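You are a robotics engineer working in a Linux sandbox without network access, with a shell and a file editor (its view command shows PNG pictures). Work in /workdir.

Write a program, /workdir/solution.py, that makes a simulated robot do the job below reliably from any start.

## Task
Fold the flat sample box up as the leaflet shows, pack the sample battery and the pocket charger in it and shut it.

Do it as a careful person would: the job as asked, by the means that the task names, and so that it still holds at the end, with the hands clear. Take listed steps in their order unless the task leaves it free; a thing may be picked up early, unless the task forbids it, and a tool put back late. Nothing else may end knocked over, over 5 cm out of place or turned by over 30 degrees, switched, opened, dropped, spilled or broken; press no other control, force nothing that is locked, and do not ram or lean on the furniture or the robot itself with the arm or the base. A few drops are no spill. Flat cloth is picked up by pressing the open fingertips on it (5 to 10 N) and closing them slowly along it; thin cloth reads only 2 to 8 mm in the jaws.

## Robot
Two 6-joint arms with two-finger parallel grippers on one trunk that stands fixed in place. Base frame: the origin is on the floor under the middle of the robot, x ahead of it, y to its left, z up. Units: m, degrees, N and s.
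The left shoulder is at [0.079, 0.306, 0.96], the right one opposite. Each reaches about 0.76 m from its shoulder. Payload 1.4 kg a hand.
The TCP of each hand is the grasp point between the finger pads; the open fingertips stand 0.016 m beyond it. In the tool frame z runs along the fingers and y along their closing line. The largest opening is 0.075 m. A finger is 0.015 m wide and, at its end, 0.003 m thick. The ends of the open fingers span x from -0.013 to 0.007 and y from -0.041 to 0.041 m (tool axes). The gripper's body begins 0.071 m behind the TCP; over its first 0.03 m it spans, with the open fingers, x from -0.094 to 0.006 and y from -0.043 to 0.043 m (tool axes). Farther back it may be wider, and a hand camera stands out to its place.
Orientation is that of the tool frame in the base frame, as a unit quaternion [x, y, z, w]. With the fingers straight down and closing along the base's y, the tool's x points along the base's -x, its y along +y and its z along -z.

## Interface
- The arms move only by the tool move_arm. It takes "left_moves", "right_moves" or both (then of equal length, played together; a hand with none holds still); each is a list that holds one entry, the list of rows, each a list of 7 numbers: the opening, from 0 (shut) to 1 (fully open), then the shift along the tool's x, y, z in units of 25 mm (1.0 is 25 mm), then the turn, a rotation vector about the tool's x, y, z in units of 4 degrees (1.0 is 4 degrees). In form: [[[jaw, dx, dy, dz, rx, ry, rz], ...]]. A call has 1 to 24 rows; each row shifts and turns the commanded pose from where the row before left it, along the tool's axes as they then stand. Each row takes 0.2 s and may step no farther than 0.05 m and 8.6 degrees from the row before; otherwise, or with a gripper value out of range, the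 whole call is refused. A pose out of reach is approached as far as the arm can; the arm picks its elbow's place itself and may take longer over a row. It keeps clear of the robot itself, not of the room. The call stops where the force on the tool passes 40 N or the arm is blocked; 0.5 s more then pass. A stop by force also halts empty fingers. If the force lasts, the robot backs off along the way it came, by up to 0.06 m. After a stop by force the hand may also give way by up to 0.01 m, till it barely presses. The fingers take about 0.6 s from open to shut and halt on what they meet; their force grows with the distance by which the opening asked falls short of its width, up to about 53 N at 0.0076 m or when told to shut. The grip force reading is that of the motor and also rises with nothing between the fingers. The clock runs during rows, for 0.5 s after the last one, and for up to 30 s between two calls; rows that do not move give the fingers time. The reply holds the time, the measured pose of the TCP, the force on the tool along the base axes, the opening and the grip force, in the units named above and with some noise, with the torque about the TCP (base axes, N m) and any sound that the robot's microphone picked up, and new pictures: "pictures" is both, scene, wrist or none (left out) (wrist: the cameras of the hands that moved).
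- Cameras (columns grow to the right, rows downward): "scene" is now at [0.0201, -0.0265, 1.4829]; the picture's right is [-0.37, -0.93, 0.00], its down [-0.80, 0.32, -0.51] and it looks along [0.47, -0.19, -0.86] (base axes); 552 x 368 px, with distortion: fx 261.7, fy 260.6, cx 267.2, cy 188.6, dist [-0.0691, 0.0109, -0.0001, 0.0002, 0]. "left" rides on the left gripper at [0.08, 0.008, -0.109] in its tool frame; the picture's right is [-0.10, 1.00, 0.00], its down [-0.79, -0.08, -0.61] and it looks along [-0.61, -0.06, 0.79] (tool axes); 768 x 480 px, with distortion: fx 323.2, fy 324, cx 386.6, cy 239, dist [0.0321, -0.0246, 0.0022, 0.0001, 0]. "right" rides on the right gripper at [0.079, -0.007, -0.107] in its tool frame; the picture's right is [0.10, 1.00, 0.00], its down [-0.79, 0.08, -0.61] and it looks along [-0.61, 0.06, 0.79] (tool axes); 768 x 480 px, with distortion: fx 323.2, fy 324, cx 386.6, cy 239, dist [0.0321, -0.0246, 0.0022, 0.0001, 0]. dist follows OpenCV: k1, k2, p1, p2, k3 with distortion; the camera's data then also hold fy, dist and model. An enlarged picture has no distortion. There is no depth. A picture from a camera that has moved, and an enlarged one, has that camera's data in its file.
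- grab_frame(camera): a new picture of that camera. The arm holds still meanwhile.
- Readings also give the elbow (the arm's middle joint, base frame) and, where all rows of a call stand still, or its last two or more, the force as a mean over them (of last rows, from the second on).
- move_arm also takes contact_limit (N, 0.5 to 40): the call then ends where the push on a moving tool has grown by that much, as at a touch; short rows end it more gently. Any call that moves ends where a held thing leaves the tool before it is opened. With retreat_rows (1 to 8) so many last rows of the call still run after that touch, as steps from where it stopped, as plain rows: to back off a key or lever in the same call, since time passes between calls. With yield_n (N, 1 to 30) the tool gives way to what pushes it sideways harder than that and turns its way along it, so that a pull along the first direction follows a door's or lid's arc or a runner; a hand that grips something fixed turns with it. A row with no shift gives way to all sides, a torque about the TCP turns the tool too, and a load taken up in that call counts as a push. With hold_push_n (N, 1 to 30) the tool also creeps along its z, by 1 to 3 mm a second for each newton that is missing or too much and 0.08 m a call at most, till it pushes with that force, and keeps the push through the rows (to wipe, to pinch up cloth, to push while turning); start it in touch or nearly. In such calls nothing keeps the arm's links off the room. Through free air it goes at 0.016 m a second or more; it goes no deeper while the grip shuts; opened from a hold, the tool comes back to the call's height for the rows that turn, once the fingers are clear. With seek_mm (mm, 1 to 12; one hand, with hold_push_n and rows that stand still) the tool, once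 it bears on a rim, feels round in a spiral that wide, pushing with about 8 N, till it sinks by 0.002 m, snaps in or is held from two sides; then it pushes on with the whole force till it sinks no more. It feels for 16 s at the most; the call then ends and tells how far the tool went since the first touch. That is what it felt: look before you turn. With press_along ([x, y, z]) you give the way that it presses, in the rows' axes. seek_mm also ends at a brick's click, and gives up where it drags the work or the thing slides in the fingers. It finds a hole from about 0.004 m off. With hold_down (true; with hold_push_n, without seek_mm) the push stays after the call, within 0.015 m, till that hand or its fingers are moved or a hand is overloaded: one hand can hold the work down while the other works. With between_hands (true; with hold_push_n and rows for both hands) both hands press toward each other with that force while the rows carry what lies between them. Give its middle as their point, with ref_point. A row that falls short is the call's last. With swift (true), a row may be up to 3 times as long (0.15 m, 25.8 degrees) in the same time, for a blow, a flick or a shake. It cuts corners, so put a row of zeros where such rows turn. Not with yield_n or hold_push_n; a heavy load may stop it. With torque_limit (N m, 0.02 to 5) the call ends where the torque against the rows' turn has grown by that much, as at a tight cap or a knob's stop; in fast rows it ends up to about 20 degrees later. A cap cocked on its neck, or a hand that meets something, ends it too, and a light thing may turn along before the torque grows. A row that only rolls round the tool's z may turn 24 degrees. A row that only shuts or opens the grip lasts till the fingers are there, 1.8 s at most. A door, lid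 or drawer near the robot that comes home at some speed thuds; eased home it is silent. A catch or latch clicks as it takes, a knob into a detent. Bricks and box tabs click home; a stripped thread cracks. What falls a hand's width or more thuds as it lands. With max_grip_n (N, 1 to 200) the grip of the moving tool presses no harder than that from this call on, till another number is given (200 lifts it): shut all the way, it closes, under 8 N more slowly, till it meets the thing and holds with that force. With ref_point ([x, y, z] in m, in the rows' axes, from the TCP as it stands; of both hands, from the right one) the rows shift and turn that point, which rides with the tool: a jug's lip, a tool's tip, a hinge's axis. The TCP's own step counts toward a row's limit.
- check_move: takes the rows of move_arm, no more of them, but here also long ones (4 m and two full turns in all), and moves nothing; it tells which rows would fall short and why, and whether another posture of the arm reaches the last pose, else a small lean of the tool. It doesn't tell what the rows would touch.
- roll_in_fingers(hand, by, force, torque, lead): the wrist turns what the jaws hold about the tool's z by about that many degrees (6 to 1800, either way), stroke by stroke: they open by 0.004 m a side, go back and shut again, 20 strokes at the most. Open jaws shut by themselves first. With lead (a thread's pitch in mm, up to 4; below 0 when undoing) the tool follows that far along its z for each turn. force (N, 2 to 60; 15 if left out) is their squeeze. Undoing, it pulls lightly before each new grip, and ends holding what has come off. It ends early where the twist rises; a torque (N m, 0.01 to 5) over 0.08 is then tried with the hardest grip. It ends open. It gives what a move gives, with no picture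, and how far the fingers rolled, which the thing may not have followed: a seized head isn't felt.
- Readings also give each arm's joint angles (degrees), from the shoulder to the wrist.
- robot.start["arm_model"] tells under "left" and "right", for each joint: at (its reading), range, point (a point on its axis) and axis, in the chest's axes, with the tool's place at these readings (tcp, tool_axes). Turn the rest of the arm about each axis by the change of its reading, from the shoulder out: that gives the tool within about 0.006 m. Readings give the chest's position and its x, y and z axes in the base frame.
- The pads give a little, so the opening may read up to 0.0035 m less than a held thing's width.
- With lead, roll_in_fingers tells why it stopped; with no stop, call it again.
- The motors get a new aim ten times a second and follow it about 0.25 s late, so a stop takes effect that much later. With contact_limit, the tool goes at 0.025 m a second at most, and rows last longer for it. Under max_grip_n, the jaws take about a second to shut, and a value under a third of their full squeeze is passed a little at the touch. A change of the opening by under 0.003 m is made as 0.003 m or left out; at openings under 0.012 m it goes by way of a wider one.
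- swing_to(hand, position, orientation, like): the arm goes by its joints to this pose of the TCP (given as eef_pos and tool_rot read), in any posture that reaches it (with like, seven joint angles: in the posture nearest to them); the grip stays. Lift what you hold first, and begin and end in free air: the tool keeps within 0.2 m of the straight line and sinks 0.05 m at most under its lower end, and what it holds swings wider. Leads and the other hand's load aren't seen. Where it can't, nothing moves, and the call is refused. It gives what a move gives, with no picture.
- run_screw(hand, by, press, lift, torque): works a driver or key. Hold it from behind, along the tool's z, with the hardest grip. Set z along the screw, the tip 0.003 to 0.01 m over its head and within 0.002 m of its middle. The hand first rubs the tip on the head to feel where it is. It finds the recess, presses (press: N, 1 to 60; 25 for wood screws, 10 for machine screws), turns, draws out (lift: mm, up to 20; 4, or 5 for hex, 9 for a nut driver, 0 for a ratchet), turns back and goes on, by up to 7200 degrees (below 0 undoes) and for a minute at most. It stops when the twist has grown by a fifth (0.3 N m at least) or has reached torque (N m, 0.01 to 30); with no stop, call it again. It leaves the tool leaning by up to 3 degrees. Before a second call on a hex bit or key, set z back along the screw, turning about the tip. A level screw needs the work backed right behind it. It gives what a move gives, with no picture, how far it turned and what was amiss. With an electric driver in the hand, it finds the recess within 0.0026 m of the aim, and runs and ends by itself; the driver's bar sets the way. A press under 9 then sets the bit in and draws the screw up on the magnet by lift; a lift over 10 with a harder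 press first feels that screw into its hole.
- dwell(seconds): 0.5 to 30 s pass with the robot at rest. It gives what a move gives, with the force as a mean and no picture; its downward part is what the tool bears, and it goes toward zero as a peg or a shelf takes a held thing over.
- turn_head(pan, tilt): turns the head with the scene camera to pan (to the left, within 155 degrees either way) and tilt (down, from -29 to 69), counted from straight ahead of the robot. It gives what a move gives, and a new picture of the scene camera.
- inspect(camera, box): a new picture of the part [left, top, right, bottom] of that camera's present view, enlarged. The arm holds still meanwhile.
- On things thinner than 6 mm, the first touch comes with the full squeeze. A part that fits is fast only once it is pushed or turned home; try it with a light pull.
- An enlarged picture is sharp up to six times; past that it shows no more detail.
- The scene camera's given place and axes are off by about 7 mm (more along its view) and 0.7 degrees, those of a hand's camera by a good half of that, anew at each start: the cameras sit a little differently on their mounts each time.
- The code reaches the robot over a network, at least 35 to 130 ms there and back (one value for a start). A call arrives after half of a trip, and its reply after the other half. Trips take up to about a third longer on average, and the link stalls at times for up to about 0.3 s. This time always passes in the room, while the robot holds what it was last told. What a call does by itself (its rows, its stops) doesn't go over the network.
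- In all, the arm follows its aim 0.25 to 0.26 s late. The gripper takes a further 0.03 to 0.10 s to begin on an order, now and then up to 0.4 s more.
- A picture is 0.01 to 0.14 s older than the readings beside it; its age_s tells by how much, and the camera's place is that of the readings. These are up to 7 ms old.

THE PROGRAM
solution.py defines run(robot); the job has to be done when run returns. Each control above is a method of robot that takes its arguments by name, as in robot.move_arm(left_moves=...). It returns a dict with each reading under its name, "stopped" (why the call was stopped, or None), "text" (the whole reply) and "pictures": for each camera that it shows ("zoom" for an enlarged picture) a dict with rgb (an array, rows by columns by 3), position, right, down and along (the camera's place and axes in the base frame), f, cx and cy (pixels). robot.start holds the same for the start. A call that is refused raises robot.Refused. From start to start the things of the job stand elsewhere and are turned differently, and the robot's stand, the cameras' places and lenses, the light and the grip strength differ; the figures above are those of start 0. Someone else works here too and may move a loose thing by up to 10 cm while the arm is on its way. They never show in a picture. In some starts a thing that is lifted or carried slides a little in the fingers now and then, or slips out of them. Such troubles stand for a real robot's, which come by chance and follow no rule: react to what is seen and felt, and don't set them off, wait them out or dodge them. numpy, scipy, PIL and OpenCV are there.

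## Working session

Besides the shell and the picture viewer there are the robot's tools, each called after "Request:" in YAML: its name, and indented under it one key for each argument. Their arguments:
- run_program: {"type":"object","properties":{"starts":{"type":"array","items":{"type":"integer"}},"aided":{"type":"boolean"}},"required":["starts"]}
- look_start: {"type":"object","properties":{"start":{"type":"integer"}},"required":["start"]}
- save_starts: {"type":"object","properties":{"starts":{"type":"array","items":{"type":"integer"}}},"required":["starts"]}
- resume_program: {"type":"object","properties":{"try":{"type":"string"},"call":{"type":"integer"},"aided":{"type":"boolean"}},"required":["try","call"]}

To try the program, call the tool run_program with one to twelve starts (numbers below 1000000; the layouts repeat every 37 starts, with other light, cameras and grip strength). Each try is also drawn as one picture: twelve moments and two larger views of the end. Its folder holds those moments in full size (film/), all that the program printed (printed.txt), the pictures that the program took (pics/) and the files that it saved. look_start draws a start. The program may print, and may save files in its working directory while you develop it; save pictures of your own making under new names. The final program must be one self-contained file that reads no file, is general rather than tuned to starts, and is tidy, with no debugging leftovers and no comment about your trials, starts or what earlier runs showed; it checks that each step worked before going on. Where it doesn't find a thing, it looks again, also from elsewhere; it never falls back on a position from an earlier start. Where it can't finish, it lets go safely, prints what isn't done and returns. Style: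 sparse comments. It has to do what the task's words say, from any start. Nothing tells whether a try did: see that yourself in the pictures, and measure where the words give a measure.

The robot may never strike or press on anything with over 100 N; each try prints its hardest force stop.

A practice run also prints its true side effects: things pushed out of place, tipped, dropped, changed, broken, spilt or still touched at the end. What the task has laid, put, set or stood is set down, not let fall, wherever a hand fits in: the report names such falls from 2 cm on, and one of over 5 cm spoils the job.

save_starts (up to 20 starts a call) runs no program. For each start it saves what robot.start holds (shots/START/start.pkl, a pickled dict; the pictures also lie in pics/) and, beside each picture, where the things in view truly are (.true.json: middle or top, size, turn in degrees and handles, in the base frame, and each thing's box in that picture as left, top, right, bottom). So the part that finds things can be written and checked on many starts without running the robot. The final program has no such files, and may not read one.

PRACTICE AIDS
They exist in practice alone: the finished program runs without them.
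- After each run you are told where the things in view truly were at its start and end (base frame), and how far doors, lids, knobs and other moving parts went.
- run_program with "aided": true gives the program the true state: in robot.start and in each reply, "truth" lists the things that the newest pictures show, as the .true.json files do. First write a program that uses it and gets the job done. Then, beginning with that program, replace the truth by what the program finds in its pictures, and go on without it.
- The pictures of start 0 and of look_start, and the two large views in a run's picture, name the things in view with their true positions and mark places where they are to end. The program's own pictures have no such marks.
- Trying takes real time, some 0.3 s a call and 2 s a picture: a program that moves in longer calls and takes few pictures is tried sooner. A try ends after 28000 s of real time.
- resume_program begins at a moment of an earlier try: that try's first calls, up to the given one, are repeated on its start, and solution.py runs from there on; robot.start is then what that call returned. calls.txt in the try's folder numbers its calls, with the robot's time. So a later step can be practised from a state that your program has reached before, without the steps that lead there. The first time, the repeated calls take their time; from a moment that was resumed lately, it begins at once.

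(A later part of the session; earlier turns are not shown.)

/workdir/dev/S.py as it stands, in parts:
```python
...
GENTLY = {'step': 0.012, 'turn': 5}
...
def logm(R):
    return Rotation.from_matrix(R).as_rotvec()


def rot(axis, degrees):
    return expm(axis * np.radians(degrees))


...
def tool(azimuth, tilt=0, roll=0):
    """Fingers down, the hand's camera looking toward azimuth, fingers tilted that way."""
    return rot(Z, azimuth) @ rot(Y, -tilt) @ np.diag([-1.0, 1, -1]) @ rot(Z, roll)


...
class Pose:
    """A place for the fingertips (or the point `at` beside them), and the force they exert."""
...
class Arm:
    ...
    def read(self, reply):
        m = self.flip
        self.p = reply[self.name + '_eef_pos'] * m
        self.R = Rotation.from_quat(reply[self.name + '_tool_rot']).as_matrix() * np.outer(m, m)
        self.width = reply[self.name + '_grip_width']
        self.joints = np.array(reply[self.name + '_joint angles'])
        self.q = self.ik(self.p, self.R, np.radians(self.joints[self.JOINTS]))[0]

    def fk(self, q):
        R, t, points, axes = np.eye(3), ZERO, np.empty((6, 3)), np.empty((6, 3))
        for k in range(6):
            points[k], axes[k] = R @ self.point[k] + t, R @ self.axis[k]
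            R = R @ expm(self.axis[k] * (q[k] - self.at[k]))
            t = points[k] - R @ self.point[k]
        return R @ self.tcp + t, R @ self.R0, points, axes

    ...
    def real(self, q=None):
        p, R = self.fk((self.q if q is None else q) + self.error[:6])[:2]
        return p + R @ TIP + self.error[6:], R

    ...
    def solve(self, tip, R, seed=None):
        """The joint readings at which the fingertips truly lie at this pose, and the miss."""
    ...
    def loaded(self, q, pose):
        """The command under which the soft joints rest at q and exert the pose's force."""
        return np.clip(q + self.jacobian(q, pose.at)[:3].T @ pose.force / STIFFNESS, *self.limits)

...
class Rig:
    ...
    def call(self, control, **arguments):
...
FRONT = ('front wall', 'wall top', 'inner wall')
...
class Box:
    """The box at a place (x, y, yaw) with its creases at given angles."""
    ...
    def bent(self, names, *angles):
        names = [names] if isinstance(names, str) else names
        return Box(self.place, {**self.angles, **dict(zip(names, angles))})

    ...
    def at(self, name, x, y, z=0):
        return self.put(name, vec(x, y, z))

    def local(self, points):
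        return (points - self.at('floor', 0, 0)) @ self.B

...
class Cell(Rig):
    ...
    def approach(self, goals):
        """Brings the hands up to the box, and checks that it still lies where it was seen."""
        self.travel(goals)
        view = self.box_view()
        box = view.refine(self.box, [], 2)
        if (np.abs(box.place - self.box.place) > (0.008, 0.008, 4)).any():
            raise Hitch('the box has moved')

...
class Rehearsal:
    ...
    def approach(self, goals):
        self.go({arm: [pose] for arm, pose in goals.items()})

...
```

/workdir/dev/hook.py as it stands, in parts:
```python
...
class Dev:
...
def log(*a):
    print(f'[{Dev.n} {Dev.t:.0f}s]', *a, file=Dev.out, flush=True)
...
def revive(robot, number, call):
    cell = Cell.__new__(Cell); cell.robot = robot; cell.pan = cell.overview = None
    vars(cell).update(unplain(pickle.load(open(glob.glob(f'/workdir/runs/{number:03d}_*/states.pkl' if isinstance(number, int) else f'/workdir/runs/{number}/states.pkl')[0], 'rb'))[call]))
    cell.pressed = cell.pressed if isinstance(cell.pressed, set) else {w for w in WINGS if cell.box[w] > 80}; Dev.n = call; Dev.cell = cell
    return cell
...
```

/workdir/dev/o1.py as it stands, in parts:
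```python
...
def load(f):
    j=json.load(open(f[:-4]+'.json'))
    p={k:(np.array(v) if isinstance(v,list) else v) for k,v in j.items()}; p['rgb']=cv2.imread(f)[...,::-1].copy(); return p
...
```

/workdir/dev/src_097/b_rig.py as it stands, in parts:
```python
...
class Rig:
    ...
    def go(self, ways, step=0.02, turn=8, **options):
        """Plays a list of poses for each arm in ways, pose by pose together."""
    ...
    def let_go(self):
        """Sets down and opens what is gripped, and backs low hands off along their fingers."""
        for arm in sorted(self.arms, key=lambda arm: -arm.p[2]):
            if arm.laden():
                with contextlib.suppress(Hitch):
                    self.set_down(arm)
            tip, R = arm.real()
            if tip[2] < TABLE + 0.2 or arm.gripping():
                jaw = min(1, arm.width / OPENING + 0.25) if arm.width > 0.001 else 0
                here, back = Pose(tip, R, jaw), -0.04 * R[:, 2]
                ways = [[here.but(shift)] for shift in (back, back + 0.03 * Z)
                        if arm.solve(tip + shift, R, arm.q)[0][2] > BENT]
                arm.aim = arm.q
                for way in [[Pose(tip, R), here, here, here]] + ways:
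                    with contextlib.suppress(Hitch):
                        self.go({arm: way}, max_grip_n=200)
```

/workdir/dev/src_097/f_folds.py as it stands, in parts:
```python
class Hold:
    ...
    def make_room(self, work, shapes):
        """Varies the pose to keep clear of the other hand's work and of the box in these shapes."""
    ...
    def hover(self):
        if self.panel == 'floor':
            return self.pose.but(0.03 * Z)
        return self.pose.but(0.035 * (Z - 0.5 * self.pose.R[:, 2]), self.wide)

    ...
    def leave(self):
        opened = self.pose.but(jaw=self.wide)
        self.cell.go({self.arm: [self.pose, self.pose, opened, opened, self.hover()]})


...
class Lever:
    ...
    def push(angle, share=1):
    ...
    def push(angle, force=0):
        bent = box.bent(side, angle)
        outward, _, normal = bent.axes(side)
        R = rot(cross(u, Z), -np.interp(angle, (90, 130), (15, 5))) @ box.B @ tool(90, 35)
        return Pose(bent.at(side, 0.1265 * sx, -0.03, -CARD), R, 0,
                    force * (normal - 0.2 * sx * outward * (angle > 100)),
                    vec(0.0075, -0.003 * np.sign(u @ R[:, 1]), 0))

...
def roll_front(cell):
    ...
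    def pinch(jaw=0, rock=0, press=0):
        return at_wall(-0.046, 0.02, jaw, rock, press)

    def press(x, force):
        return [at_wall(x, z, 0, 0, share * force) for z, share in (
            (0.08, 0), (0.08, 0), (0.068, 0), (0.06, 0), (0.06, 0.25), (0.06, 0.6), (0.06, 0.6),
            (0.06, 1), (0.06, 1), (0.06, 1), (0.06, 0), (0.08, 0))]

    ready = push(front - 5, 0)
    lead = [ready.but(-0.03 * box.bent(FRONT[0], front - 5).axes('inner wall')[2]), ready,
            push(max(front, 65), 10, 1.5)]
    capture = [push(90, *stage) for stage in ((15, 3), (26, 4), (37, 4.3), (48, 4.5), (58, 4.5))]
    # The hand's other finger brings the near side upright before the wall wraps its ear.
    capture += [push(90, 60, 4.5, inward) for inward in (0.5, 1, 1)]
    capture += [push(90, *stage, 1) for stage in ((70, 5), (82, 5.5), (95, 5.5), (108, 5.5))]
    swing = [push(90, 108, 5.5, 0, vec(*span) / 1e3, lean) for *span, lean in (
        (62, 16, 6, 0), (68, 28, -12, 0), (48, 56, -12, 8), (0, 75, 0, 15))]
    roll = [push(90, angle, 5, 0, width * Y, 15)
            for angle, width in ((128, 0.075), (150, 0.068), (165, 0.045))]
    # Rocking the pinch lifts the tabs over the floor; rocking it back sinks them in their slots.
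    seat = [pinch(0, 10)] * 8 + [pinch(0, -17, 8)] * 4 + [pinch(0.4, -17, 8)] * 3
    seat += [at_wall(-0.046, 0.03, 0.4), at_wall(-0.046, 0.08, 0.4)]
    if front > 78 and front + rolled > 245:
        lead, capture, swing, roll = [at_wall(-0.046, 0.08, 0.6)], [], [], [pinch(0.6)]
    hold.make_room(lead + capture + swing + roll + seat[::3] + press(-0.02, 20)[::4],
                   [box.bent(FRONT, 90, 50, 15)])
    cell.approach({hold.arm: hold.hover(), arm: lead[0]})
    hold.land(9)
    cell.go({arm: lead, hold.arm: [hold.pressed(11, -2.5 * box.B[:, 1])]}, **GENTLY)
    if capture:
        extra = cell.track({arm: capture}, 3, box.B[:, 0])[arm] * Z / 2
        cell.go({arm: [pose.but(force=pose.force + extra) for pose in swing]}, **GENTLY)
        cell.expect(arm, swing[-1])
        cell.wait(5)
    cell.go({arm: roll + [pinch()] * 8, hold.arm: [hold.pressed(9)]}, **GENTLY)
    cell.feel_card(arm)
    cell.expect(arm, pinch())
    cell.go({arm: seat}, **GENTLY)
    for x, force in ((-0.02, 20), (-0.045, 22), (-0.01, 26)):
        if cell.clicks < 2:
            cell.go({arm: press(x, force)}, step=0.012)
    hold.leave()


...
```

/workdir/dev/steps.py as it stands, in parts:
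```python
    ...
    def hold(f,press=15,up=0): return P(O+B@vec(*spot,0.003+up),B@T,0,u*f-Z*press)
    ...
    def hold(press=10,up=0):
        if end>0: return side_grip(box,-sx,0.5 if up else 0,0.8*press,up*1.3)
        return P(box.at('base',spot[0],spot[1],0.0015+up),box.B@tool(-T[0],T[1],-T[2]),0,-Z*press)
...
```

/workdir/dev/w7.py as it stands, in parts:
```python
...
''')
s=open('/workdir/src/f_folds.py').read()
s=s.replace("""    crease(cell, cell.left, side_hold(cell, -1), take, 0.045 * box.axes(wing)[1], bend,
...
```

```bash
cd /workdir; dev/lg 097_start419 262 282 | cut -c1-260; grep -h -o "passed its limit at [0-9]* N" runs/0[6-9]*/log.txt | sort | uniq -c; grep -l "passed its limit" runs/0[6-9]*/log.txt
```

```text
   [277 608s] heard click, click
   [277 608s] STOPPED stopped in row 20 (right hand): the force on the tool passed its limit at 86 N
   [277 608s] HITCH ('stopped in row 20 (right hand): the force on the tool passed its limit at 86 N

     29 passed its limit at 40 N
      2 passed its limit at 44 N
      2 passed its limit at 58 N
      2 passed its limit at 86 N
runs/060_start0/log.txt
runs/060_start17/log.txt
runs/062_start17/log.txt
runs/067_start4/log.txt
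runs/068_start41/log.txt
runs/068_start48/log.txt
runs/069_start48/log.txt
runs/097_start419/log.txt
```

```bash
cd /workdir; ls runs/097_start419 | head -80; ls runs/097_start419/film; ls runs/097_start419/pics | sed -n 1,200p | tr '\n' ' ' | cut -c1-2500; grep -H "passed its limit" runs/0[6-9]*/log.txt | grep HITCH | cut -c1-330
```

```text
calls.txt
film
film.png
log.txt
look0007.pkl
look0028.pkl
look0052.pkl
look0064.pkl
look0087.pkl
look0108.pkl
look0121.pkl
look0135.pkl
look0149.pkl
look0170.pkl
look0183.pkl
look0194.pkl
look0208.pkl
look0222.pkl
look0243.pkl
look0252.pkl
look0288.pkl
look0302.pkl
look0312.pkl
look0326.pkl
look0347.pkl
look0361.pkl
look0370.pkl
look0384.pkl
look0394.pkl
look0409.pkl
look0423.pkl
look0433.pkl
look0447.pkl
look0450.pkl
look0459.pkl
look0471.pkl
look0474.pkl
look0499.pkl
look0506.pkl
pics
printed.txt
solution.py
states.pkl
00_0s.png
01_39s.png
02_86s.png
03_127s.png
04_185s.png
05_279s.png
06_402s.png
07_561s.png
08_778s.png
09_909s.png
10_1061s.png
11_1191s.png
000_left.json 000_left.png 000_right.json 000_right.png 000_scene.json 000_scene.png 006_scene.json 006_scene.png 007_zoom.json 007_zoom.png 008_zoom.json 008_zoom.png 009_zoom.json 009_zoom.png 010_zoom.json 010_zoom.png 011_zoom.json 011_zoom.png 012_zoom.json 012_zoom.png 013_zoom.json 013_zoom.png 014_zoom.json 014_zoom.png 016_zoom.json 016_zoom.png 017_left.json 017_left.png 020_zoom.json 020_zoom.png 021_left.json 021_left.png 025_zoom.json 025_zoom.png 026_right.json 026_right.png 028_zoom.json 028_zoom.png 029_right.json 029_right.png 032_zoom.json 032_zoom.png 033_zoom.json 033_zoom.png 034_zoom.json 034_zoom.png 037_right.json 037_right.png 048_zoom.json 048_zoom.png 052_zoom.json 052_zoom.png 062_zoom.json 062_zoom.png 063_zoom.json 063_zoom.png 064_zoom.json 064_zoom.png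 068_zoom.json 068_zoom.png 078_zoom.json 078_zoom.png 079_zoom.json 079_zoom.png 080_zoom.json 080_zoom.png 082_zoom.json 082_zoom.png 083_left.json 083_left.png 086_zoom.json 086_zoom.png 087_left.json 087_left.png 089_zoom.json 089_zoom.png 090_left.json 090_left.png 094_zoom.json 094_zoom.png 095_right.json 095_right.png 098_zoom.json 098_zoom.png 099_right.json 099_right.png 101_zoom.json 101_zoom.png 102_right.json 102_right.png 105_zoom.json 105_zoom.png 106_zoom.json 106_zoom.png 107_zoom.json 107_zoom.png 111_zoom.json 111_zoom.png 130_zoom.json 130_zoom.png 131_zoom.json 131_zoom.png 132_zoom.json 132_zoom.png 136_zoom.json 136_zoom.png 146_zoom.json 146_zoom.png 147_zoom.json 147_zoom.png 148_zoom.json 148_zoom.png 152_zoom.json 152_zoom.png 162_zoom.json 162_zoom.png 163_zoom.json 163_zoom.png 164_zoom.json 164_zoom.png 168_zoom.json 168_zoom.png 178_zoom.json 178_zoom.png 179_zoom.json 179_zoom.png 180_zoom.json 180_zoom.png 183_zoom.json 183_zoom.png 201_zoom.json 201_zoom.png 202_zoom.json 202_zoom.png 203_zoom.json 203_zoom.png 207_zoom.json 207_zoom.png 216_zoom.json 216_zoom.png 217_zoom.json 217_zoom.png 218_zoom.json 218_zoom.png 222_zoom.json 222_zoom.png 228_zoom.json 228_zoom.png 229_zoom.json 229_zoom.png 230_zoom.json 230_zoom.png 234_zoom.json 234_zoom.png 244_zoom.json 244_zoom.png 245_zoom.json 245_zoom.png 246_zoom.json 246_zoom.png 250_zoom.json 250_zoom.png 260_zoom.json 260_zoom.png 261_zoom.json 261_zoom.png 262_zoom.json 262_zoom.png 265_zoom.json 265_zoom.png 283_zoom.json 283_zoom.png 284_zoom.json 284_zoom.png 285_zoom.json 285_zoom.png 287_zoom.json 287_zoom.png 293_zoom.json 293_zoom.png 294_zoom.json 294_zoom.png 295_zoom.json 295_zoom.pn
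runs/060_start0/log.txt:[108 186s] HITCH ('stopped in row 4 (left hand): the force on the tool passed its limit at 58 N (the readings are from after the stop) (forearm on the other arm); the commanded pose is now the measured one',) go:335 < lift:1235 < lift_side:1256 < act:1874 < attempt:1851
runs/060_start0/log.txt:[111 190s] HITCH ('stopped in row 2 (right hand): the force on the tool passed its limit at 40 N (the readings are from after the stop) (forearm on the other arm); the commanded pose is now the measured one',) go:335 < let_go:452 < attempt:1855
runs/060_start0/log.txt:[150 268s] HITCH ('stopped in row 5 (left hand): the force on the tool passed its limit at 44 N (the readings are from after the stop); the commanded pose is now the measured one',) go:335 < lift:1235 < lift_side:1256 < act:1874 < attempt:1851
runs/060_start0/log.txt:[152 271s] HITCH ('stopped in row 2 (right hand): the force on the tool passed its limit at 40 N (the readings are from after the stop) (forearm on the other arm); the commanded pose is now the measured one',) go:335 < let_go:452 < attempt:1855
runs/060_start0/log.txt:[153 272s] HITCH ('stopped in row 4 (right hand): the force on the tool passed its limit at 40 N (the readings are from after the stop); the commanded pose is now the measured one',) go:335 < let_go:452 < attempt:1855
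runs/060_start17/log.txt:[442 1130s] HITCH ('stopped in row 5 (right hand): the force on the tool passed its limit at 40 N (the readings are from after the stop); the commanded pose is now the measured one',) go:335 < draw:1582 < slide_item:1601
runs/062_start17/log.txt:[442 1131s] HITCH ('stopped in row 6 (right hand): the force on the tool passed its limit at 40 N (the readings are from after the stop); the commanded pose is now the measured one',) go:335 < draw:1582 < run:2033 < <module>:74 < _run_code:88
runs/067_start4/log.txt:[557 1237s] HITCH ('stopped in row 2 (right hand): the force on the tool passed its limit at 40 N (the readings are from after the stop); the commanded pose is now the measured one',) go:343 < let_go:471 < attempt:1937
runs/068_start41/log.txt:[550 1353s] HITCH ('stopped in row 3 (right hand): the force on the tool passed its limit at 40 N (the readings are from after the stop); the commanded pose is now the measured one',) go:347 < travel:435 < slide_item:1709
runs/068_start48/log.txt:[504 1229s] HITCH ('stopped in row 3 (right hand): the force on the tool passed its limit at 40 N (the readings are from after the stop); the commanded pose is now the measured one',) go:347 < let_go:476 < attempt:1978
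runs/068_start48/log.txt:[520 1253s] HITCH ('stopped in row 4 (right hand): the force on the tool passed its limit at 40 N (the readings are from after the stop); the commanded pose is now the measured one',) go:347 < let_go:476 < attempt:1978
runs/068_start48/log.txt:[536 1277s] HITCH ('stopped in row 4 (right hand): the force on the tool passed its limit at 40 N (the readings are from after the stop); the commanded pose is now the measured one',) go:347 < let_go:476 < attempt:1978
runs/068_start48/log.txt:[544 1289s] HITCH ('stopped in row 4 (right hand): the force on the tool passed its limit at 40 N (the readings are from after the stop); the commanded pose is now the measured one',) go:347 < let_go:476 < attempt:1978
runs/069_start48/log.txt:[508 1231s] HITCH ('stopped in row 1 (right hand): the force on the tool passed its limit at 40 N (the readings are from after the stop); the commanded pose is now the measured one',) go:347 < travel:435 < run:2153 < <module>:74 < _run_code:88
runs/097_start419/log.txt:[277 608s] HITCH ('stopped in row 20 (right hand): the force on the tool passed its limit at 86 N (the readings are from after the stop); the commanded pose is now the measured one',) go:354 < roll_front:1547 < act:2087 < attempt:2064
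```

```bash
cd /workdir; cat > dev/exp419.py <<'EOF'
def run(robot):
    cell = revive(robot, '097_start419', 243); Dev.n = 276
    look = pickle.load(open('/workdir/runs/097_start419/look0252.pkl', 'rb'))
    box = cell.box = Box(*look['after'])
    for a in cell.arms: a.read(robot.start)
    arm = cell.right
    def at_wall(x, z, jaw=0, rock=0, press=0):
        R = box.B @ rot(X, rock) @ tool(0, 15)
        return Pose(box.at('floor', x, -0.062, z), R, jaw, -press * Z)
    def pinch(jaw=0, rock=0, press=0):
        return at_wall(-0.046, 0.02, jaw, rock, press)
    p = pinch(); q = arm.solve(p.tip, p.R, arm.q)[0]; arm.aim = q; arm.command = arm.fk(arm.loaded(q, p))[:2]; arm.jaw = 0
    seat = [pinch(0, 10)] * 8 + [pinch(0, -17, 8)] * 4 + [pinch(0.4, -17, 8)] * 3
    seat += [at_wall(-0.046, 0.03, 0.4), at_wall(-0.046, 0.08, 0.4)]
    rows = cell.rows({arm: seat}, 0.012, 5)[arm]
    for k, (row, *_) in enumerate(rows): print(k + 1, np.array(row))
    def show(tag, r):
        tip, R = arm.real()
        print(tag, 'tip', (box.local(tip) * 1e3).round(1), 'rock', np.degrees(logm(box.B.T @ R @ tool(0, 15).T)).round(1), 'w', arm.width, 'F', r[arm.name + '_contact_force'], r[arm.name + '_finger_force'], r.get('heard'), r.get('stopped'))
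    show('start', robot.start)
    for a, b in CUTS:
        r = cell.call('move_arm', **{arm.name + '_moves': [[row for row, *_ in rows[a:b]]]}, pictures='both')
        show((a, b), r)
        if r['stopped']: print(r['text']); break
EOF
./build "CUTS=[(0,24)]
$(cat dev/exp419.py)"
```

```text
(no output)
```

Request:
resume_program:
  try: "097_start419"
  call: 276
  aided: true

```text
start 419: the program ran to its end; ended at 608 s after 1 calls; force stops 1, the hardest at 86 N; side effects: sb box is still touched; sb box front is still touched; sb box right side is still touched; picture: runs/098_start419/film.png
truly, at the start (base frame, m): flat sample box middle [0.411, 0.025, 0.741], turned -22.0 degrees; sample battery middle [0.464, 0.4, 0.748], turned 93.0 degrees; flat sample box inside top [0.412, 0.027, 0.743], turned -22.0 degrees; pocket charger middle [0.379, -0.251, 0.749], turned 23.0 degrees; flat sample box inner wall middle [0.352, -0.123, 0.741], turned to -0.0 degrees (shut 90.0, open 0.0); flat sample box wall top middle [0.364, -0.094, 0.741], turned to -0.0 degrees (shut 90.0, open 0.0); flat sample box front wall middle [0.376, -0.064, 0.741], turned to -0.0 degrees (shut 90.0, open 0.0); flat sample box left front ear middle [0.27, -0.018, 0.741], turned to -0.0 degrees (shut 90.0, open 0.0); flat sample box left back ear middle [0.338, 0.154, 0.741], turned to 0.0 degrees (shut 90.0, open 0.0); flat sample box right front ear middle [0.484, -0.104, 0.741], turned to -0.0 degrees (shut 90.0, open 0.0); flat sample box left side middle [0.304, 0.068, 0.741], turned to -0.0 degrees (shut 90.0, open 0.0); flat sample box left lid wing middle [0.386, 0.239, 0.741], turned to 0.0 degrees (shut 90.0, open 0.0); flat sample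 box back wall middle [0.447, 0.114, 0.741], turned to -0.0 degrees (shut 90.0, open 0.0); flat sample box right side middle [0.519, -0.018, 0.741], turned to -0.0 degrees (shut 90.0, open 0.0); flat sample box lid middle [0.48, 0.198, 0.741], turned to -0.0 degrees (shut 90.0, open 0.0); flat sample box lid flap middle [0.512, 0.278, 0.741], turned to -0.0 degrees (shut 90.0, open 0.0)
truly, at the end (base frame, m): flat sample box middle [0.412, -0.034, 0.742], turned 19.0 degrees; sample battery middle [0.464, 0.4, 0.748], turned 93.0 degrees; flat sample box inside top [0.411, -0.032, 0.744], turned 19.0 degrees; pocket charger middle [0.329, -0.352, 0.749], turned 23.0 degrees; flat sample box left front ear middle [0.378, -0.112, 0.772], turned to 90.3 degrees (shut 90.0, open 0.0); flat sample box right side middle [0.492, -0.005, 0.772], turned to 91.0 degrees (shut 90.0, open 0.0); flat sample box right back ear middle [0.462, 0.083, 0.771], turned to -1.1 degrees (shut 90.0, open 0.0); flat sample box left side middle [0.329, -0.063, 0.771], turned to 88.9 degrees (shut 90.0, open 0.0); flat sample box inner wall middle [0.431, -0.09, 0.773], turned to 95.1 degrees (shut 90.0, open 0.0); flat sample box front wall middle [0.434, -0.096, 0.772], turned to 90.0 degrees (shut 90.0, open 0.0); flat sample box wall top middle [0.432, -0.093, 0.801], turned to 84.2 degrees (shut 90.0, open 0.0); flat sample box right front ear middle [0.486, -0.074, 0.771], turned to 89.6 degrees (shut 90.0, open 0.0); flat sample box back wall middle [0.38, 0.057, 0.742], turned to 0.4 degrees (shut 90.0, open 0.0); flat sample box left back ear middle [0.298, 0.025, 0.77], turned to -0.9 degrees (shut 90.0, open 0.0); flat sample box right lid wing middle [0.446, 0.179, 0.742],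 turned to 0.2 degrees (shut 90.0, open 0.0); flat sample box lid middle [0.349, 0.142, 0.742], turned to -0.0 degrees (shut 90.0, open 0.0)
truly, parts that move: flat sample box inner wall turns from 90 (shut) to 0 (open) degrees: -0 at the start, -0 to 95.1 on the way, 95.1 at the end; flat sample box wall top turns from 90 (shut) to 0 (open) degrees: -0 at the start, -0.1 to 97.2 on the way, 84.2 at the end; flat sample box front wall turns from 90 (shut) to 0 (open) degrees: -0 at the start, -0 to 90.9 on the way, 90 at the end; flat sample box left front ear turns from 90 (shut) to 0 (open) degrees: -0 at the start, -10 to 150.5 on the way, 90.3 at the end; flat sample box left back ear turns from 90 (shut) to 0 (open) degrees: 0 at the start, -9.9 to 0 on the way, -0.9 at the end; flat sample box right front ear turns from 90 (shut) to 0 (open) degrees: -0 at the start, -3.6 to 149.6 on the way, 89.6 at the end; flat sample box left side turns from 90 (shut) to 0 (open) degrees: -0 at the start, -0 to 139.4 on the way, 88.9 at the end; flat sample box left lid wing turns from 90 (shut) to 0 (open) degrees: 0 at the start, 0 to 0.1 on the way, 0.1 at the end
 -0.  0.  0. -0. -0.]
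9 [0. 0. 0. 0. 0. 0. 0.]
10 [0. 0. 0. 0. 0. 0. 0.]
11 [ 0.     0.136  0.027  0.107  1.048  0.207 -0.271]
12 [ 0.     0.134  0.037  0.106  1.048  0.207 -0.271]
13 [ 0.     0.132  0.048  0.105  1.048  0.207 -0.271]
14 [ 0.     0.129  0.058  0.103  1.048  0.207 -0.271]
15 [ 0.     0.127  0.068  0.1    1.048  0.207 -0.271]
16 [ 0.     0.124  0.077  0.097  1.048  0.207 -0.271]
17 [ 0. -0.  0. -0.  0.  0.  0.]
18 [ 0. -0.  0. -0.  0.  0.  0.]
19 [ 0. -0.  0. -0.  0.  0.  0.]
20 [ 0.4  0.   0.  -0.  -0.  -0.  -0. ]
21 [ 0.4 -0.  -0.   0.   0.  -0.   0. ]
22 [ 0.4  0.   0.   0.  -0.  -0.  -0. ]
23 [ 0.4   -0.192 -0.137 -0.238 -0.948 -0.279  0.264]
24 [ 0.4   -0.199 -0.118 -0.242 -0.948 -0.279  0.264]
25 [ 0.4   -0.206 -0.098 -0.246 -0.948 -0.279  0.264]
26 [ 0.4   -0.212 -0.078 -0.247 -0.948 -0.279  0.264]
27 [ 0.4   -0.082  0.006 -0.393 -0.    -0.    -0.   ]
28 [ 0.4   -0.082  0.006 -0.393 -0.    -0.    -0.   ]
29 [ 0.4   -0.082  0.006 -0.393 -0.    -0.    -0.   ]
30 [ 0.4   -0.082  0.006 -0.393 -0.    -0.    -0.   ]
31 [ 0.4   -0.082  0.006 -0.393 -0.    -0.    -0.   ]
start tip [-43.2 -65.7  28.2] rock [ 1.5 -0.5 -0.8] w 0.0177 F [-1.4, -4.7, 5.6] 59.6 None None
(0, 24) tip [-58.7 -63.1   9.1] rock [-13.7   3.7  -0.6] w 0.0302 F [0.4, -1.0, -0.6] 0.1 click, click stopped in row 20 (right hand): the force on the tool passed its limit at 86 N (the readings are from after the stop); the commanded pose is now the measured one
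t: 608.1
left_eef_pos: [0.4807, 0.025, 0.7884]
left_tool_rot: [0.531, 0.762, -0.214, 0.304]
left_contact_force: [0.6, -0.3, 0.0]
left_torque: [-0.11, -0.02, -0.15]
left_grip_width: 0.002
left_finger_force: 60.1
left_joint angles: [26.6, 42.4, 0.0, 99.2, 3.8, 61.7, -34.1]
left_elbow: [0.237, 0.2109, 1.1551]
right_eef_pos: [0.3724, -0.1163, 0.763]
right_tool_rot: [-0.208, 0.969, -0.097, 0.087]
right_contact_force: [0.4, -1.0, -0.6]
right_torque: [0.07, 0.02, -0.05]
right_grip_width: 0.0302
right_finger_force: 0.1
right_joint angles: [35.6, 39.8, 0.0, 103.3, 32.1, 104.2, 10.8]
right_elbow: [0.2141, -0.19, 1.1629]
right joints allow a turn about the tool's z of: [110.0, -130.0]
chest position: [-0.0001, -0.0001, 0.9602]
chest axes: [[1.0, 0.0, 0.0], [0.0, 1.0, 0.0], [0.0, 0.0, 1.0]]
head pan, tilt: [0.0, 60.0]
heard: click, click
stops so far: 1, the hardest at 86 N
stopped in row 20 (right hand): the force on the tool passed its limit at 86 N (the readings are from after the stop); the commanded pose is now the measured one
```

```bash
cd /workdir; ./build "CUTS=[(0,19),(19,20),(20,22),(22,26)]
$(sed '/enumerate(rows)/d' dev/exp419.py)"; ls runs | tail -2
```

```text
097_start487
098_start419
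```

Request:
resume_program:
  try: "097_start419"
  call: 276
  aided: true

```text
start 419: the program ran to its end; ended at 611 s after 4 calls; force stops 0; side effects: sb box right side is still touched; picture: runs/099_start419/film.png
truly, at the start (base frame, m): flat sample box middle [0.411, 0.025, 0.741], turned -22.0 degrees; sample battery middle [0.464, 0.4, 0.748], turned 93.0 degrees; flat sample box inside top [0.412, 0.027, 0.743], turned -22.0 degrees; pocket charger middle [0.379, -0.251, 0.749], turned 23.0 degrees; flat sample box inner wall middle [0.352, -0.123, 0.741], turned to -0.0 degrees (shut 90.0, open 0.0); flat sample box wall top middle [0.364, -0.094, 0.741], turned to -0.0 degrees (shut 90.0, open 0.0); flat sample box front wall middle [0.376, -0.064, 0.741], turned to -0.0 degrees (shut 90.0, open 0.0); flat sample box left front ear middle [0.27, -0.018, 0.741], turned to -0.0 degrees (shut 90.0, open 0.0); flat sample box left back ear middle [0.338, 0.154, 0.741], turned to 0.0 degrees (shut 90.0, open 0.0); flat sample box right front ear middle [0.484, -0.104, 0.741], turned to -0.0 degrees (shut 90.0, open 0.0); flat sample box left side middle [0.304, 0.068, 0.741], turned to -0.0 degrees (shut 90.0, open 0.0); flat sample box left lid wing middle [0.386, 0.239, 0.741], turned to 0.0 degrees (shut 90.0, open 0.0); flat sample box back wall middle [0.447, 0.114, 0.741], turned to -0.0 degrees (shut 90.0, open 0.0); flat sample box right side middle [0.519, -0.018, 0.741], turned to -0.0 degrees (shut 90.0, open 0.0); flat sample box lid middle [0.48, 0.198, 0.741], turned to -0.0 degrees (shut 90.0, open 0.0); flat sample box lid flap middle [0.512, 0.278, 0.741], turned to -0.0 degrees (shut 90.0, open 0.0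)
truly, at the end (base frame, m): flat sample box middle [0.411, -0.033, 0.741], turned 20.0 degrees; sample battery middle [0.464, 0.4, 0.748], turned 93.0 degrees; flat sample box inside top [0.41, -0.031, 0.743], turned 20.0 degrees; pocket charger middle [0.329, -0.352, 0.749], turned 23.0 degrees; flat sample box left front ear middle [0.378, -0.112, 0.771], turned to 89.6 degrees (shut 90.0, open 0.0); flat sample box right side middle [0.492, -0.004, 0.771], turned to 91.0 degrees (shut 90.0, open 0.0); flat sample box inner wall middle [0.431, -0.089, 0.772], turned to 95.0 degrees (shut 90.0, open 0.0); flat sample box front wall middle [0.433, -0.096, 0.771], turned to 89.5 degrees (shut 90.0, open 0.0); flat sample box wall top middle [0.432, -0.092, 0.8], turned to 84.2 degrees (shut 90.0, open 0.0); flat sample box right back ear middle [0.461, 0.084, 0.771], turned to -1.1 degrees (shut 90.0, open 0.0); flat sample box left side middle [0.329, -0.062, 0.771], turned to 89.0 degrees (shut 90.0, open 0.0); flat sample box right front ear middle [0.485, -0.073, 0.77], turned to 89.6 degrees (shut 90.0, open 0.0); flat sample box back wall middle [0.378, 0.058, 0.742], turned to 0.0 degrees (shut 90.0, open 0.0); flat sample box left back ear middle [0.297, 0.025, 0.77], turned to -0.9 degrees (shut 90.0, open 0.0); flat sample box right lid wing middle [0.444, 0.181, 0.742], turned to 0.2 degrees (shut 90.0, open 0.0); flat sample box lid middle [0.348, 0.143, 0.742], turned to -0.0 degrees (shut 90.0, open 0.0)
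truly, parts that move: flat sample box inner wall turns from 90 (shut) to 0 (open) degrees: -0 at the start, -0 to 95.9 on the way, 95 at the end; flat sample box wall top turns from 90 (shut) to 0 (open) degrees: -0 at the start, -0 to 89.2 on the way, 84.2 at the end; flat sample box front wall turns from 90 (shut) to 0 (open) degrees: -0 at the start, -0 to 90.5 on the way, 89.5 at the end; flat sample box left front ear turns from 90 (shut) to 0 (open) degrees: -0 at the start, -0 to 90.8 on the way, 89.6 at the end; flat sample box left back ear turns from 90 (shut) to 0 (open) degrees: 0 at the start, -0.9 to 0 on the way, -0.9 at the end; flat sample box right front ear turns from 90 (shut) to 0 (open) degrees: -0 at the start, -0 to 90.1 on the way, 89.6 at the end; flat sample box left side turns from 90 (shut) to 0 (open) degrees: -0 at the start, -0 to 89.1 on the way, 89 at the end; flat sample box left lid wing turns from 90 (shut) to 0 (open) degrees: 0 at the start, 0 to 0.1 on the way, 0.1 at the end
start tip [-43.2 -65.7  28.2] rock [ 1.5 -0.5 -0.8] w 0.0177 F [-1.4, -4.7, 5.6] 59.6 None None
(0, 19) tip [-47.3 -64.3  27.7] rock [-11.7   0.9  -1.9] w 0.0133 F [-2.5, -11.5, 14.2] 59.7 click, click None
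(19, 20) tip [-58.8 -62.1   7.9] rock [-14.5   3.1  -0.1] w 0.0307 F [2.6, -0.9, 3.8] 3.7 None None
(20, 22) tip [-58.8 -62.1   7.9] rock [-14.5   3.1  -0.1] w 0.0307 F [3.4, -0.5, 3.6] 3.3 None None
(22, 26) tip [-49.  -63.3  27.1] rock [-0.3  0.8  0.2] w 0.0302 F [-3.0, -0.6, 0.1] 0.0 None None
```

```bash
cd /workdir; cat > dev/clicks.py <<'EOF'
import sys, glob, re, collections
tot = collections.Counter()
for d in sorted(sum((glob.glob(f'runs/{r}_start*') for r in sys.argv[1:]), [])):
    try: log = open(d + '/log.txt').read(); calls = [l.split() for l in open(d + '/calls.txt')]
    except FileNotFoundError: continue
    dw = [int(c[0]) for c in calls if c[-1] == 'dwell']
    heard = [(int(n), t.count('click')) for n, t in re.findall(r'\[(\d+) \d+s\] heard (.*)', log) if 'click' in t]
    key = tuple((n - max(k for k in dw if k <= n), c) for n, c in heard)
    tries = log.count('===== the inner wall')
    tot[key, tries] += 1
    if key != ((2, 2),) or tries != 1: print(d, key, tries)
print(tot)
EOF
python3 dev/clicks.py 073 079 085 088 097 089
```

```text
runs/088_start224 () 0
Counter({(((2, 2),), 1): 59, ((), 0): 1})
```

```bash
cd /workdir; python3 dev/clicks.py 05{0..9} 06{0..9} 07{0..9} 08{0..9} | tail -30; grep -l "0, 10)\] \* 8" runs/0[4-7]*/solution.py | head -3
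```

```text
runs/051_start18 () 0
runs/052_start18 () 2
runs/053_start18 () 2
runs/054_start18 ((4, 2),) 1
runs/055_start2 ((2, 2),) 2
runs/056_start2 () 0
runs/057_start2 () 0
runs/059_start0 () 0
runs/059_start9 () 0
runs/060_start9 ((2, 2),) 2
runs/061_start17 () 0
runs/062_start17 () 0
runs/063_start9 () 2
runs/064_start9 () 1
runs/065_start9 ((21, 2),) 1
runs/068_start38 () 0
runs/069_start48 () 0
runs/070_start41 () 0
runs/071_start41 () 0
runs/072_start41 () 0
runs/080_start131 () 0
runs/081_start131 () 0
runs/082_start131 () 0
runs/083_start131 () 0
runs/084_start131 () 0
runs/086_start161 ((2, 2),) 2
runs/086_start173 ((2, 2),) 2
runs/087_start162 () 0
runs/088_start224 () 0
Counter({(((2, 2),), 1): 93, ((), 0): 19, (((2, 2),), 2): 4, ((), 2): 3, ((), 3): 1, (((4, 2),), 1): 1, ((), 1): 1, (((21, 2),), 1): 1})
runs/055_start18/solution.py
runs/055_start2/solution.py
runs/056_start2/solution.py
```

```bash
cd /workdir; cat dev/ed.py; python3 - <<'EOF'
import sys; sys.path.insert(0, 'dev')
s = open('src/f_folds.py').read()
a = s.index("    def at_wall(x, z, jaw=0, rock=0, press=0):"); b = s.index("    ready = push(front - 5, 0)")
s = s[:a] + '''    def pinch(jaw=0, rock=0, press=0, height=0.02):
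        R = box.B @ rot(X, rock) @ tool(0, 15)
        return Pose(box.at('floor', -0.046, -0.062, height), R, jaw, -press * Z)

    def seat(press):
        """Rocking the pinch lifts the tabs over the floor; rocking it back sinks them home."""
        return [pinch(0, 10)] * 8 + [pinch(0, -17, press)] * 5 + [pinch(0, -17)] * 3

''' + s[b:]
a = s.index("    # Rocking the pinch lifts the tabs over the floor; rocking it back sinks them in their slots."); b = s.index("    cell.approach({hold.arm: hold.hover(), arm: lead[0]})")
s = s[:a] + '''    leave = [pinch(0.4, -17)] * 3 + [pinch(0.4, height=0.03), pinch(0.4, height=0.08)]
    if front > 78 and front + rolled > 245:
        lead, capture, swing, roll = [pinch(0.6, height=0.08)], [], [], [pinch(0.6)]
    hold.make_room(lead + capture + swing + roll + seat(8)[::4] + leave[2:],
                   [box.bent(FRONT, 90, 50, 15)])
''' + s[b:]
old = '''    cell.go({arm: seat}, **GENTLY)
    for x, force in ((-0.02, 20), (-0.045, 22), (-0.01, 26)):
        if cell.clicks < 2:
            cell.go({arm: press(x, force)}, step=0.012)
    hold.leave()
'''
new = '''    for press in (8, 11, 14):
        if cell.clicks < 2:
            cell.go({arm: seat(press)}, **GENTLY)
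    cell.go({arm: leave}, **GENTLY)
    hold.leave()
'''
assert old in s; s = s.replace(old, new); open('src/f_folds.py', 'w').write(s)
s = open('src/b_rig.py').read()
old = "for way in [[Pose(tip, R), here, here, here]] + ways:"; assert old in s
s = s.replace(old, "for way in [[Pose(tip, R)] * 3 + [here] * 3] + ways:"); open('src/b_rig.py', 'w').write(s)
EOF
diff -r dev/src_097 src; W=200 dev/lg 097_start224 | cut -c1-200 | head -70
```

```text
def sub(f,a,b):
    f='/workdir/src/'+f.replace('.py','')+'.py' if not f.startswith(('dev','/')) else f
    s=open(f).read(); assert s.count(a)==1,(f,a,s.count(a)); open(f,'w').write(s.replace(a,b))
def swap(f,name,new):
    import re
    f='/workdir/src/'+f.replace('.py','')+'.py'; s=open(f).read()
    m=re.search(r'^( *)(def|class) '+name+r'\b.*?(?=\n\n\1?\S|\n\n\n|\Z)',s,re.S|re.M); ind=m.group(1)
    e=re.compile(r'\n\n+(?= {0,%d}\S)|\n*\Z'%len(ind)).search(s,m.start()); open(f,'w').write(s[:m.start()]+new.strip('\n')+s[e.start():])
diff -r dev/src_097/b_rig.py src/b_rig.py
213c213
<                 for way in [[Pose(tip, R), here, here, here]] + ways:
---
>                 for way in [[Pose(tip, R)] * 3 + [here] * 3] + ways:
diff -r dev/src_097/f_folds.py src/f_folds.py
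252c252
<     def at_wall(x, z, jaw=0, rock=0, press=0):
---
>     def pinch(jaw=0, rock=0, press=0, height=0.02):
254c254
<         return Pose(box.at('floor', x, -0.062, z), R, jaw, -press * Z)
---
>         return Pose(box.at('floor', -0.046, -0.062, height), R, jaw, -press * Z)
256,262c256,258
<     def pinch(jaw=0, rock=0, press=0):
<         return at_wall(-0.046, 0.02, jaw, rock, press)
< 
<     def press(x, force):
<         return [at_wall(x, z, 0, 0, share * force) for z, share in (
<             (0.08, 0), (0.08, 0), (0.068, 0), (0.06, 0), (0.06, 0.25), (0.06, 0.6), (0.06, 0.6),
<             (0.06, 1), (0.06, 1), (0.06, 1), (0.06, 0), (0.08, 0))]
---
>     def seat(press):
>         """Rocking the pinch lifts the tabs over the floor; rocking it back sinks them home."""
>         return [pinch(0, 10)] * 8 + [pinch(0, -17, press)] * 5 + [pinch(0, -17)] * 3
275,277c271
<     # Rocking the pinch lifts the tabs over the floor; rocking it back sinks them in their slots.
<     seat = [pinch(0, 10)] * 8 + [pinch(0, -17, 8)] * 4 + [pinch(0.4, -17, 8)] * 3
<     seat += [at_wall(-0.046, 0.03, 0.4), at_wall(-0.046, 0.08, 0.4)]
---
>     leave = [pinch(0.4, -17)] * 3 + [pinch(0.4, height=0.03), pinch(0.4, height=0.08)]
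279,280c273,274
<         lead, capture, swing, roll = [at_wall(-0.046, 0.08, 0.6)], [], [], [pinch(0.6)]
<     hold.make_room(lead + capture + swing + roll + seat[::3] + press(-0.02, 20)[::4],
---
>         lead, capture, swing, roll = [pinch(0.6, height=0.08)], [], [], [pinch(0.6)]
>     hold.make_room(lead + capture + swing + roll + seat(8)[::4] + leave[2:],
293,294c287
<     cell.go({arm: seat}, **GENTLY)
<     for x, force in ((-0.02, 20), (-0.045, 22), (-0.01, 26)):
---
>     for press in (8, 11, 14):
296c289,290
<             cell.go({arm: press(x, force)}, step=0.012)
---
>             cell.go({arm: seat(press)}, **GENTLY)
>     cell.go({arm: leave}, **GENTLY)
 > 0.420 -0.002 -11 err(16,3,0.1) 
   [11 9s] find battery [  0.441  -0.457 136.25 ]  err(21,2,0) z0.748 tilt0
   [13 9s] find charger [ 0.322  0.4   39.25 ]  err(12,0,0) z0.749 tilt0
[14 9s] ===== the calibration
   [17 14s] learn left [19.3  1.5 -0.1] [-0.8 -1.7  1.3] mount [ 1.7 -2.9  0.4] 1 
   [20 16s] learn left [-1.2  0.4 -1.7] [-0.4 -0.1  0.1] mount [ 2.2 -2.4  0. ] 2 
   [24 23s] learn right [16.1  3.5  0.4] [-1.5 -1.  -1.1] mount [ 2.3 -1.7 -5.6] 1 
   [27 26s] learn right [ 1.8  2.3 -1.4] [ 0.5 -0.   0.4] mount [ 2.2 -1.8 -5.7] 2  > 0.420 -0.002 -11 err(16,3,0.1) 
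[29 30s] ===== the calibration
   [31 30s] move_box [ 0.39  -0.068  0.   ] > 0.382 -0.054 -3 err(17,3,0.4) 
   [43 58s] move_box [ 0.399 -0.074 -2.625] > 0.383 -0.069 -3 err(17,3,0.4) 
   [57 88s] find battery [  0.44   -0.456 135.5  ]  err(20,3,-0) z0.748 tilt0
   [61 92s] learn left [ 0.5  4.7 -0.9] [ 0.2 -0.1  0.6] mount [ 1.9 -2.  -0. ] 3 
   [64 95s] learn left [-3.3  0.4  5. ] [0.1 0.  0.4] mount [ 2.3 -2.3 -0.1] 4 
   [67 99s] learn left [ 1.6 -1.7 -0.2] [ 0.3 -0.1 -0.3] mount [ 2.6 -2.  -0.2] 5 
   [71 107s] learn right [-0.5  0.7 -1. ] [ 0.2 -0.3  0.3] mount [ 2.  -1.8 -5.7] 3 
   [74 112s] learn right [-1.3 -2.1  0.2] [-0.2  0.1 -0.4] mount [ 2.1 -2.  -5.9] 4 
   [77 117s] learn right [ 2.3  1.  -0.6] [-0.1 -0.1  0.1] mount [ 2.1 -2.  -5.9] 4  > 0.383 -0.069 -3 err(17,3,0.4) 
[79 120s] ===== the far side > 0.383 -0.070 -4 err(16,3,0.6) S+~70
[100 161s] ===== the far side > 0.383 -0.071 -4 err(17,4,0.6) S+~81
[113 204s] ===== the near side
   [114 204s] find battery [  0.44   -0.456 135.5  ]  err(20,3,-0) z0.748 tilt0 > 0.385 -0.072 -3 err(19,4,1.1) S+~81 S-~64
[133 244s] ===== the near side
   [135 244s] move_box [ 0.42  -0.048  0.   ] > 0.397 -0.056 -1 err(20,3,0.6) S+~81 S-~64 > 0.397 -0.056 -1 err(18,3,0.6) S+~81 S-~77
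[158 312s] ===== the far front ear
   [159 312s] find battery [  0.44   -0.456 135.5  ]  err(20,3,-0) z0.748 tilt0 > 0.398 -0.059 -2 err(17,3,0.5) S+~80 S-~77 FE+~90
[172 357s] ===== the near front ear > 0.399 -0.060 -1 err(17,3,-0.1) S+~80 S-~77 FE+~90 FE-=90(est 84)
[186 400s] ===== the front wall > 0.399 -0.060 -1 err(16,3,-0.1) S+~79 S-~77 FE+~90 FE-=90(est 83) fr=50
[207 442s] ===== the inner wall
   [208 442s] find battery [  0.44   -0.455 135.5  ]  err(20,4,-0) z0.748 tilt0
   [209 442s] move_box [ 0.41  -0.053 10.   ] > 0.395 -0.056 9 err(17,3,0.6) S+~79 S-~77 FE+~90 FE-=90(est 83) fr=49
   [219 475s] find battery [  0.441  -0.456 135.5  ]  err(21,3,-0) z0.748 tilt0
   [242 522s] heard click, click > 0.397 -0.057 9 err(17,4,0.2) TRAY
[247 534s] ===== the far back ear
   [249 534s] move_box [ 0.4   -0.048 12.5  ] > 0.382 -0.051 12 err(17,3,-0.1) TRAY
   [260 559s] find battery [  0.44   -0.456 135.875]  err(20,3,-0) z0.748 tilt0 > 0.383 -0.050 12 err(16,3,-0.1) TRAY BE+~76
[273 604s] ===== the near back ear
   [275 604s] move_box [ 0.4   -0.048 -2.5  ] > 0.386 -0.051 -3 err(17,3,-0.1) TRAY BE+~76 > 0.386 -0.051 -3 err(17,3,-0.1) TRAY BE+~76 BE-~93
[298 671s] ===== lifting the lid > 0.386 -0.051 -4 err(16,2,0.8) TRAY BE+~76 BE-~93 bk~6 lid=16
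[319 718s] ===== the back wall > 0.387 -0.050 -4 err(17,3,0.2) TRAY BE+~76 BE-~93 bk~34 lid=20
[333 762s] ===== the far wing
   [334 762s] find battery [  0.44   -0.456 135.5  ]  err(20,3,-0) z0.748 tilt0
   [335 762s] move_box [ 0.39  -0.046 10.   ] > 0.372 -0.048 9 err(17,4,0.6) TRAY BE+~76 BE-~93 bk~34 lid=20 > 0.372 -0.048 9 err(17,3,0.2) TRAY BE+~76 BE-~93 bk~34 lid=20 W+~89
[356 828s] ===== the near wing
   [357 828s] find battery [  0.44   -0.456 136.25 ]  err(20,3,0) z0.748 tilt0
   [358 828s] move_box [ 0.45  -0.048  5.   ] > 0.433 -0.049 5 err(17,4,0.0) TRAY BE+~76 BE-~93 bk~34 lid=20 W+~89 > 0.432 -0.049 4 err(17,4,0.2) TRAY BE+~76 BE-~93 bk~33 lid=20 flap=-4(est 0) W+~89 W
[381 896s] ===== the near wing
   [389 914s] HITCH ('the card is not between the fingers',) feel_card:1065 < crease:1429 < fold_wing:1611 < act:2087 < attempt:2064 > 0.434 -0.050 4 err(17,3,0.1) TRAY BE+~76 BE-~93 bk~32 lid~20 flap
[400 930s] ===== the near wing
   [401 930s] find battery [  0.44   -0.456 135.5  ]  err(20,3,-0) z0.748 tilt0
   [402 930s] move_box [ 0.43  -0.083  0.   ] > 0.412 -0.079 0 err(17,4,0.4) TRAY BE+~76 BE-~93 bk~32 lid~20 flap=-4(est 0) W+~89 W-~10
   [417 970s] HITCH ('the card is not between the fingers',) feel_card:1065 < crease:1429 < fold_wing:1611 < act:2087 < attempt:2064 > 0.413 -0.079 0 err(17,3,0.2) TRAY BE+~76 BE-~93 bk~32 lid~18 flap
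[428 987s] ===== the near wing
   [436 1005s] HITCH ('the card is not between the fingers',) feel_card:1065 < crease:1429 < fold_wing:1611 < act:2087 < attempt:2064 > 0.413 -0.079 0 err(17,3,-0.2) TRAY BE+~76 BE-~93 bk~32 lid~18 fl
[447 1022s] ===== the near wing
   [448 1022s] find battery [  0.44   -0.456 135.5  ]  err(20,3,-0) z0.748 tilt0
   [449 1022s] move_box [ 0.46  -0.053  7.5  ] > 0.442 -0.056 7 err(17,4,0.1) TRAY BE+~76 BE-~93 bk~32 lid~18 flap=-4(est 0) W+~89
   [465 1064s] HITCH ('the card is not between the fingers',) feel_card:1065 < crease:1429 < fold_wing:1611 < act:2087 < attempt:2064 > 0.442 -0.056 7 err(17,4,-0.2) TRAY BE+~76 BE-~93 bk~32 lid~18 fl
[476 1081s] ===== the near wing
   [484 1099s] HITCH ('the card is not between the fingers',) feel_card:1065 < crease:1429 < fold_wing:1611 < act:2087 < attempt:2064 > 0.442 -0.057 6 err(17,3,0.0) TRAY BE+~76 BE-~93 bk~32 lid~18 fla
[495 1116s] ===== the near wing
   [496 1116s] find battery [  0.44   -0.456 135.5  ]  err(20,3,-0) z0.748 tilt0
   [497 1116s] move_box [ 0.44  -0.106  0.   ] > 0.423 -0.107 1 err(17,3,-0.2) TRAY BE+~76 BE-~93 bk~32 lid~18 flap=-4(est 0) W+~89
   [513 1154s] HITCH ('the card is not between the fingers',) feel_card:1065 < crease:1429 < fold_wing:1611 < act:2087 < attempt:2064 > 0.424 -0.108 0 err(17,4,0.4) TRAY BE+~76 BE-~93 bk~32 lid~18 fla
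[524 1171s] ===== the near wing > 0.425 -0.108 0 err(17,3,-0.4) TRAY BE+~76 BE-~93 bk~33 lid~18 flap=-6(est 0) W+~89 W-~92
[538 1213s] ===== the flap
   [539 1213s] find battery [  0.44   -0.456 135.5  ]  err(20,3,-0) z0.748 tilt0 > 0.426 -0.109 -1 err(17,3,0.4) TRAY BE+~76 BE-~93 bk~19 lid~24 flap=62(est 52) W+~89 W-~92
[552 1257s] ===== packing the battery
   [554 1257s] carry_in battery > 0.426 -0.109 -1 err(17,3,0.4) TRAY BE+~76 BE-~93 bk~19 lid~24 flap=62(est 52) W+~89 W-~92
   [566 1281s] find battery [ 0.407 -0.101 89.25 ]  err(16,4,0) z0.751 tilt0 > 0.426 -0.109 -1 err(17,3,0.2) TRAY BE+~76 BE-~93 bk~19 lid~24 flap=62(est 52) W+~89 W-~92
```

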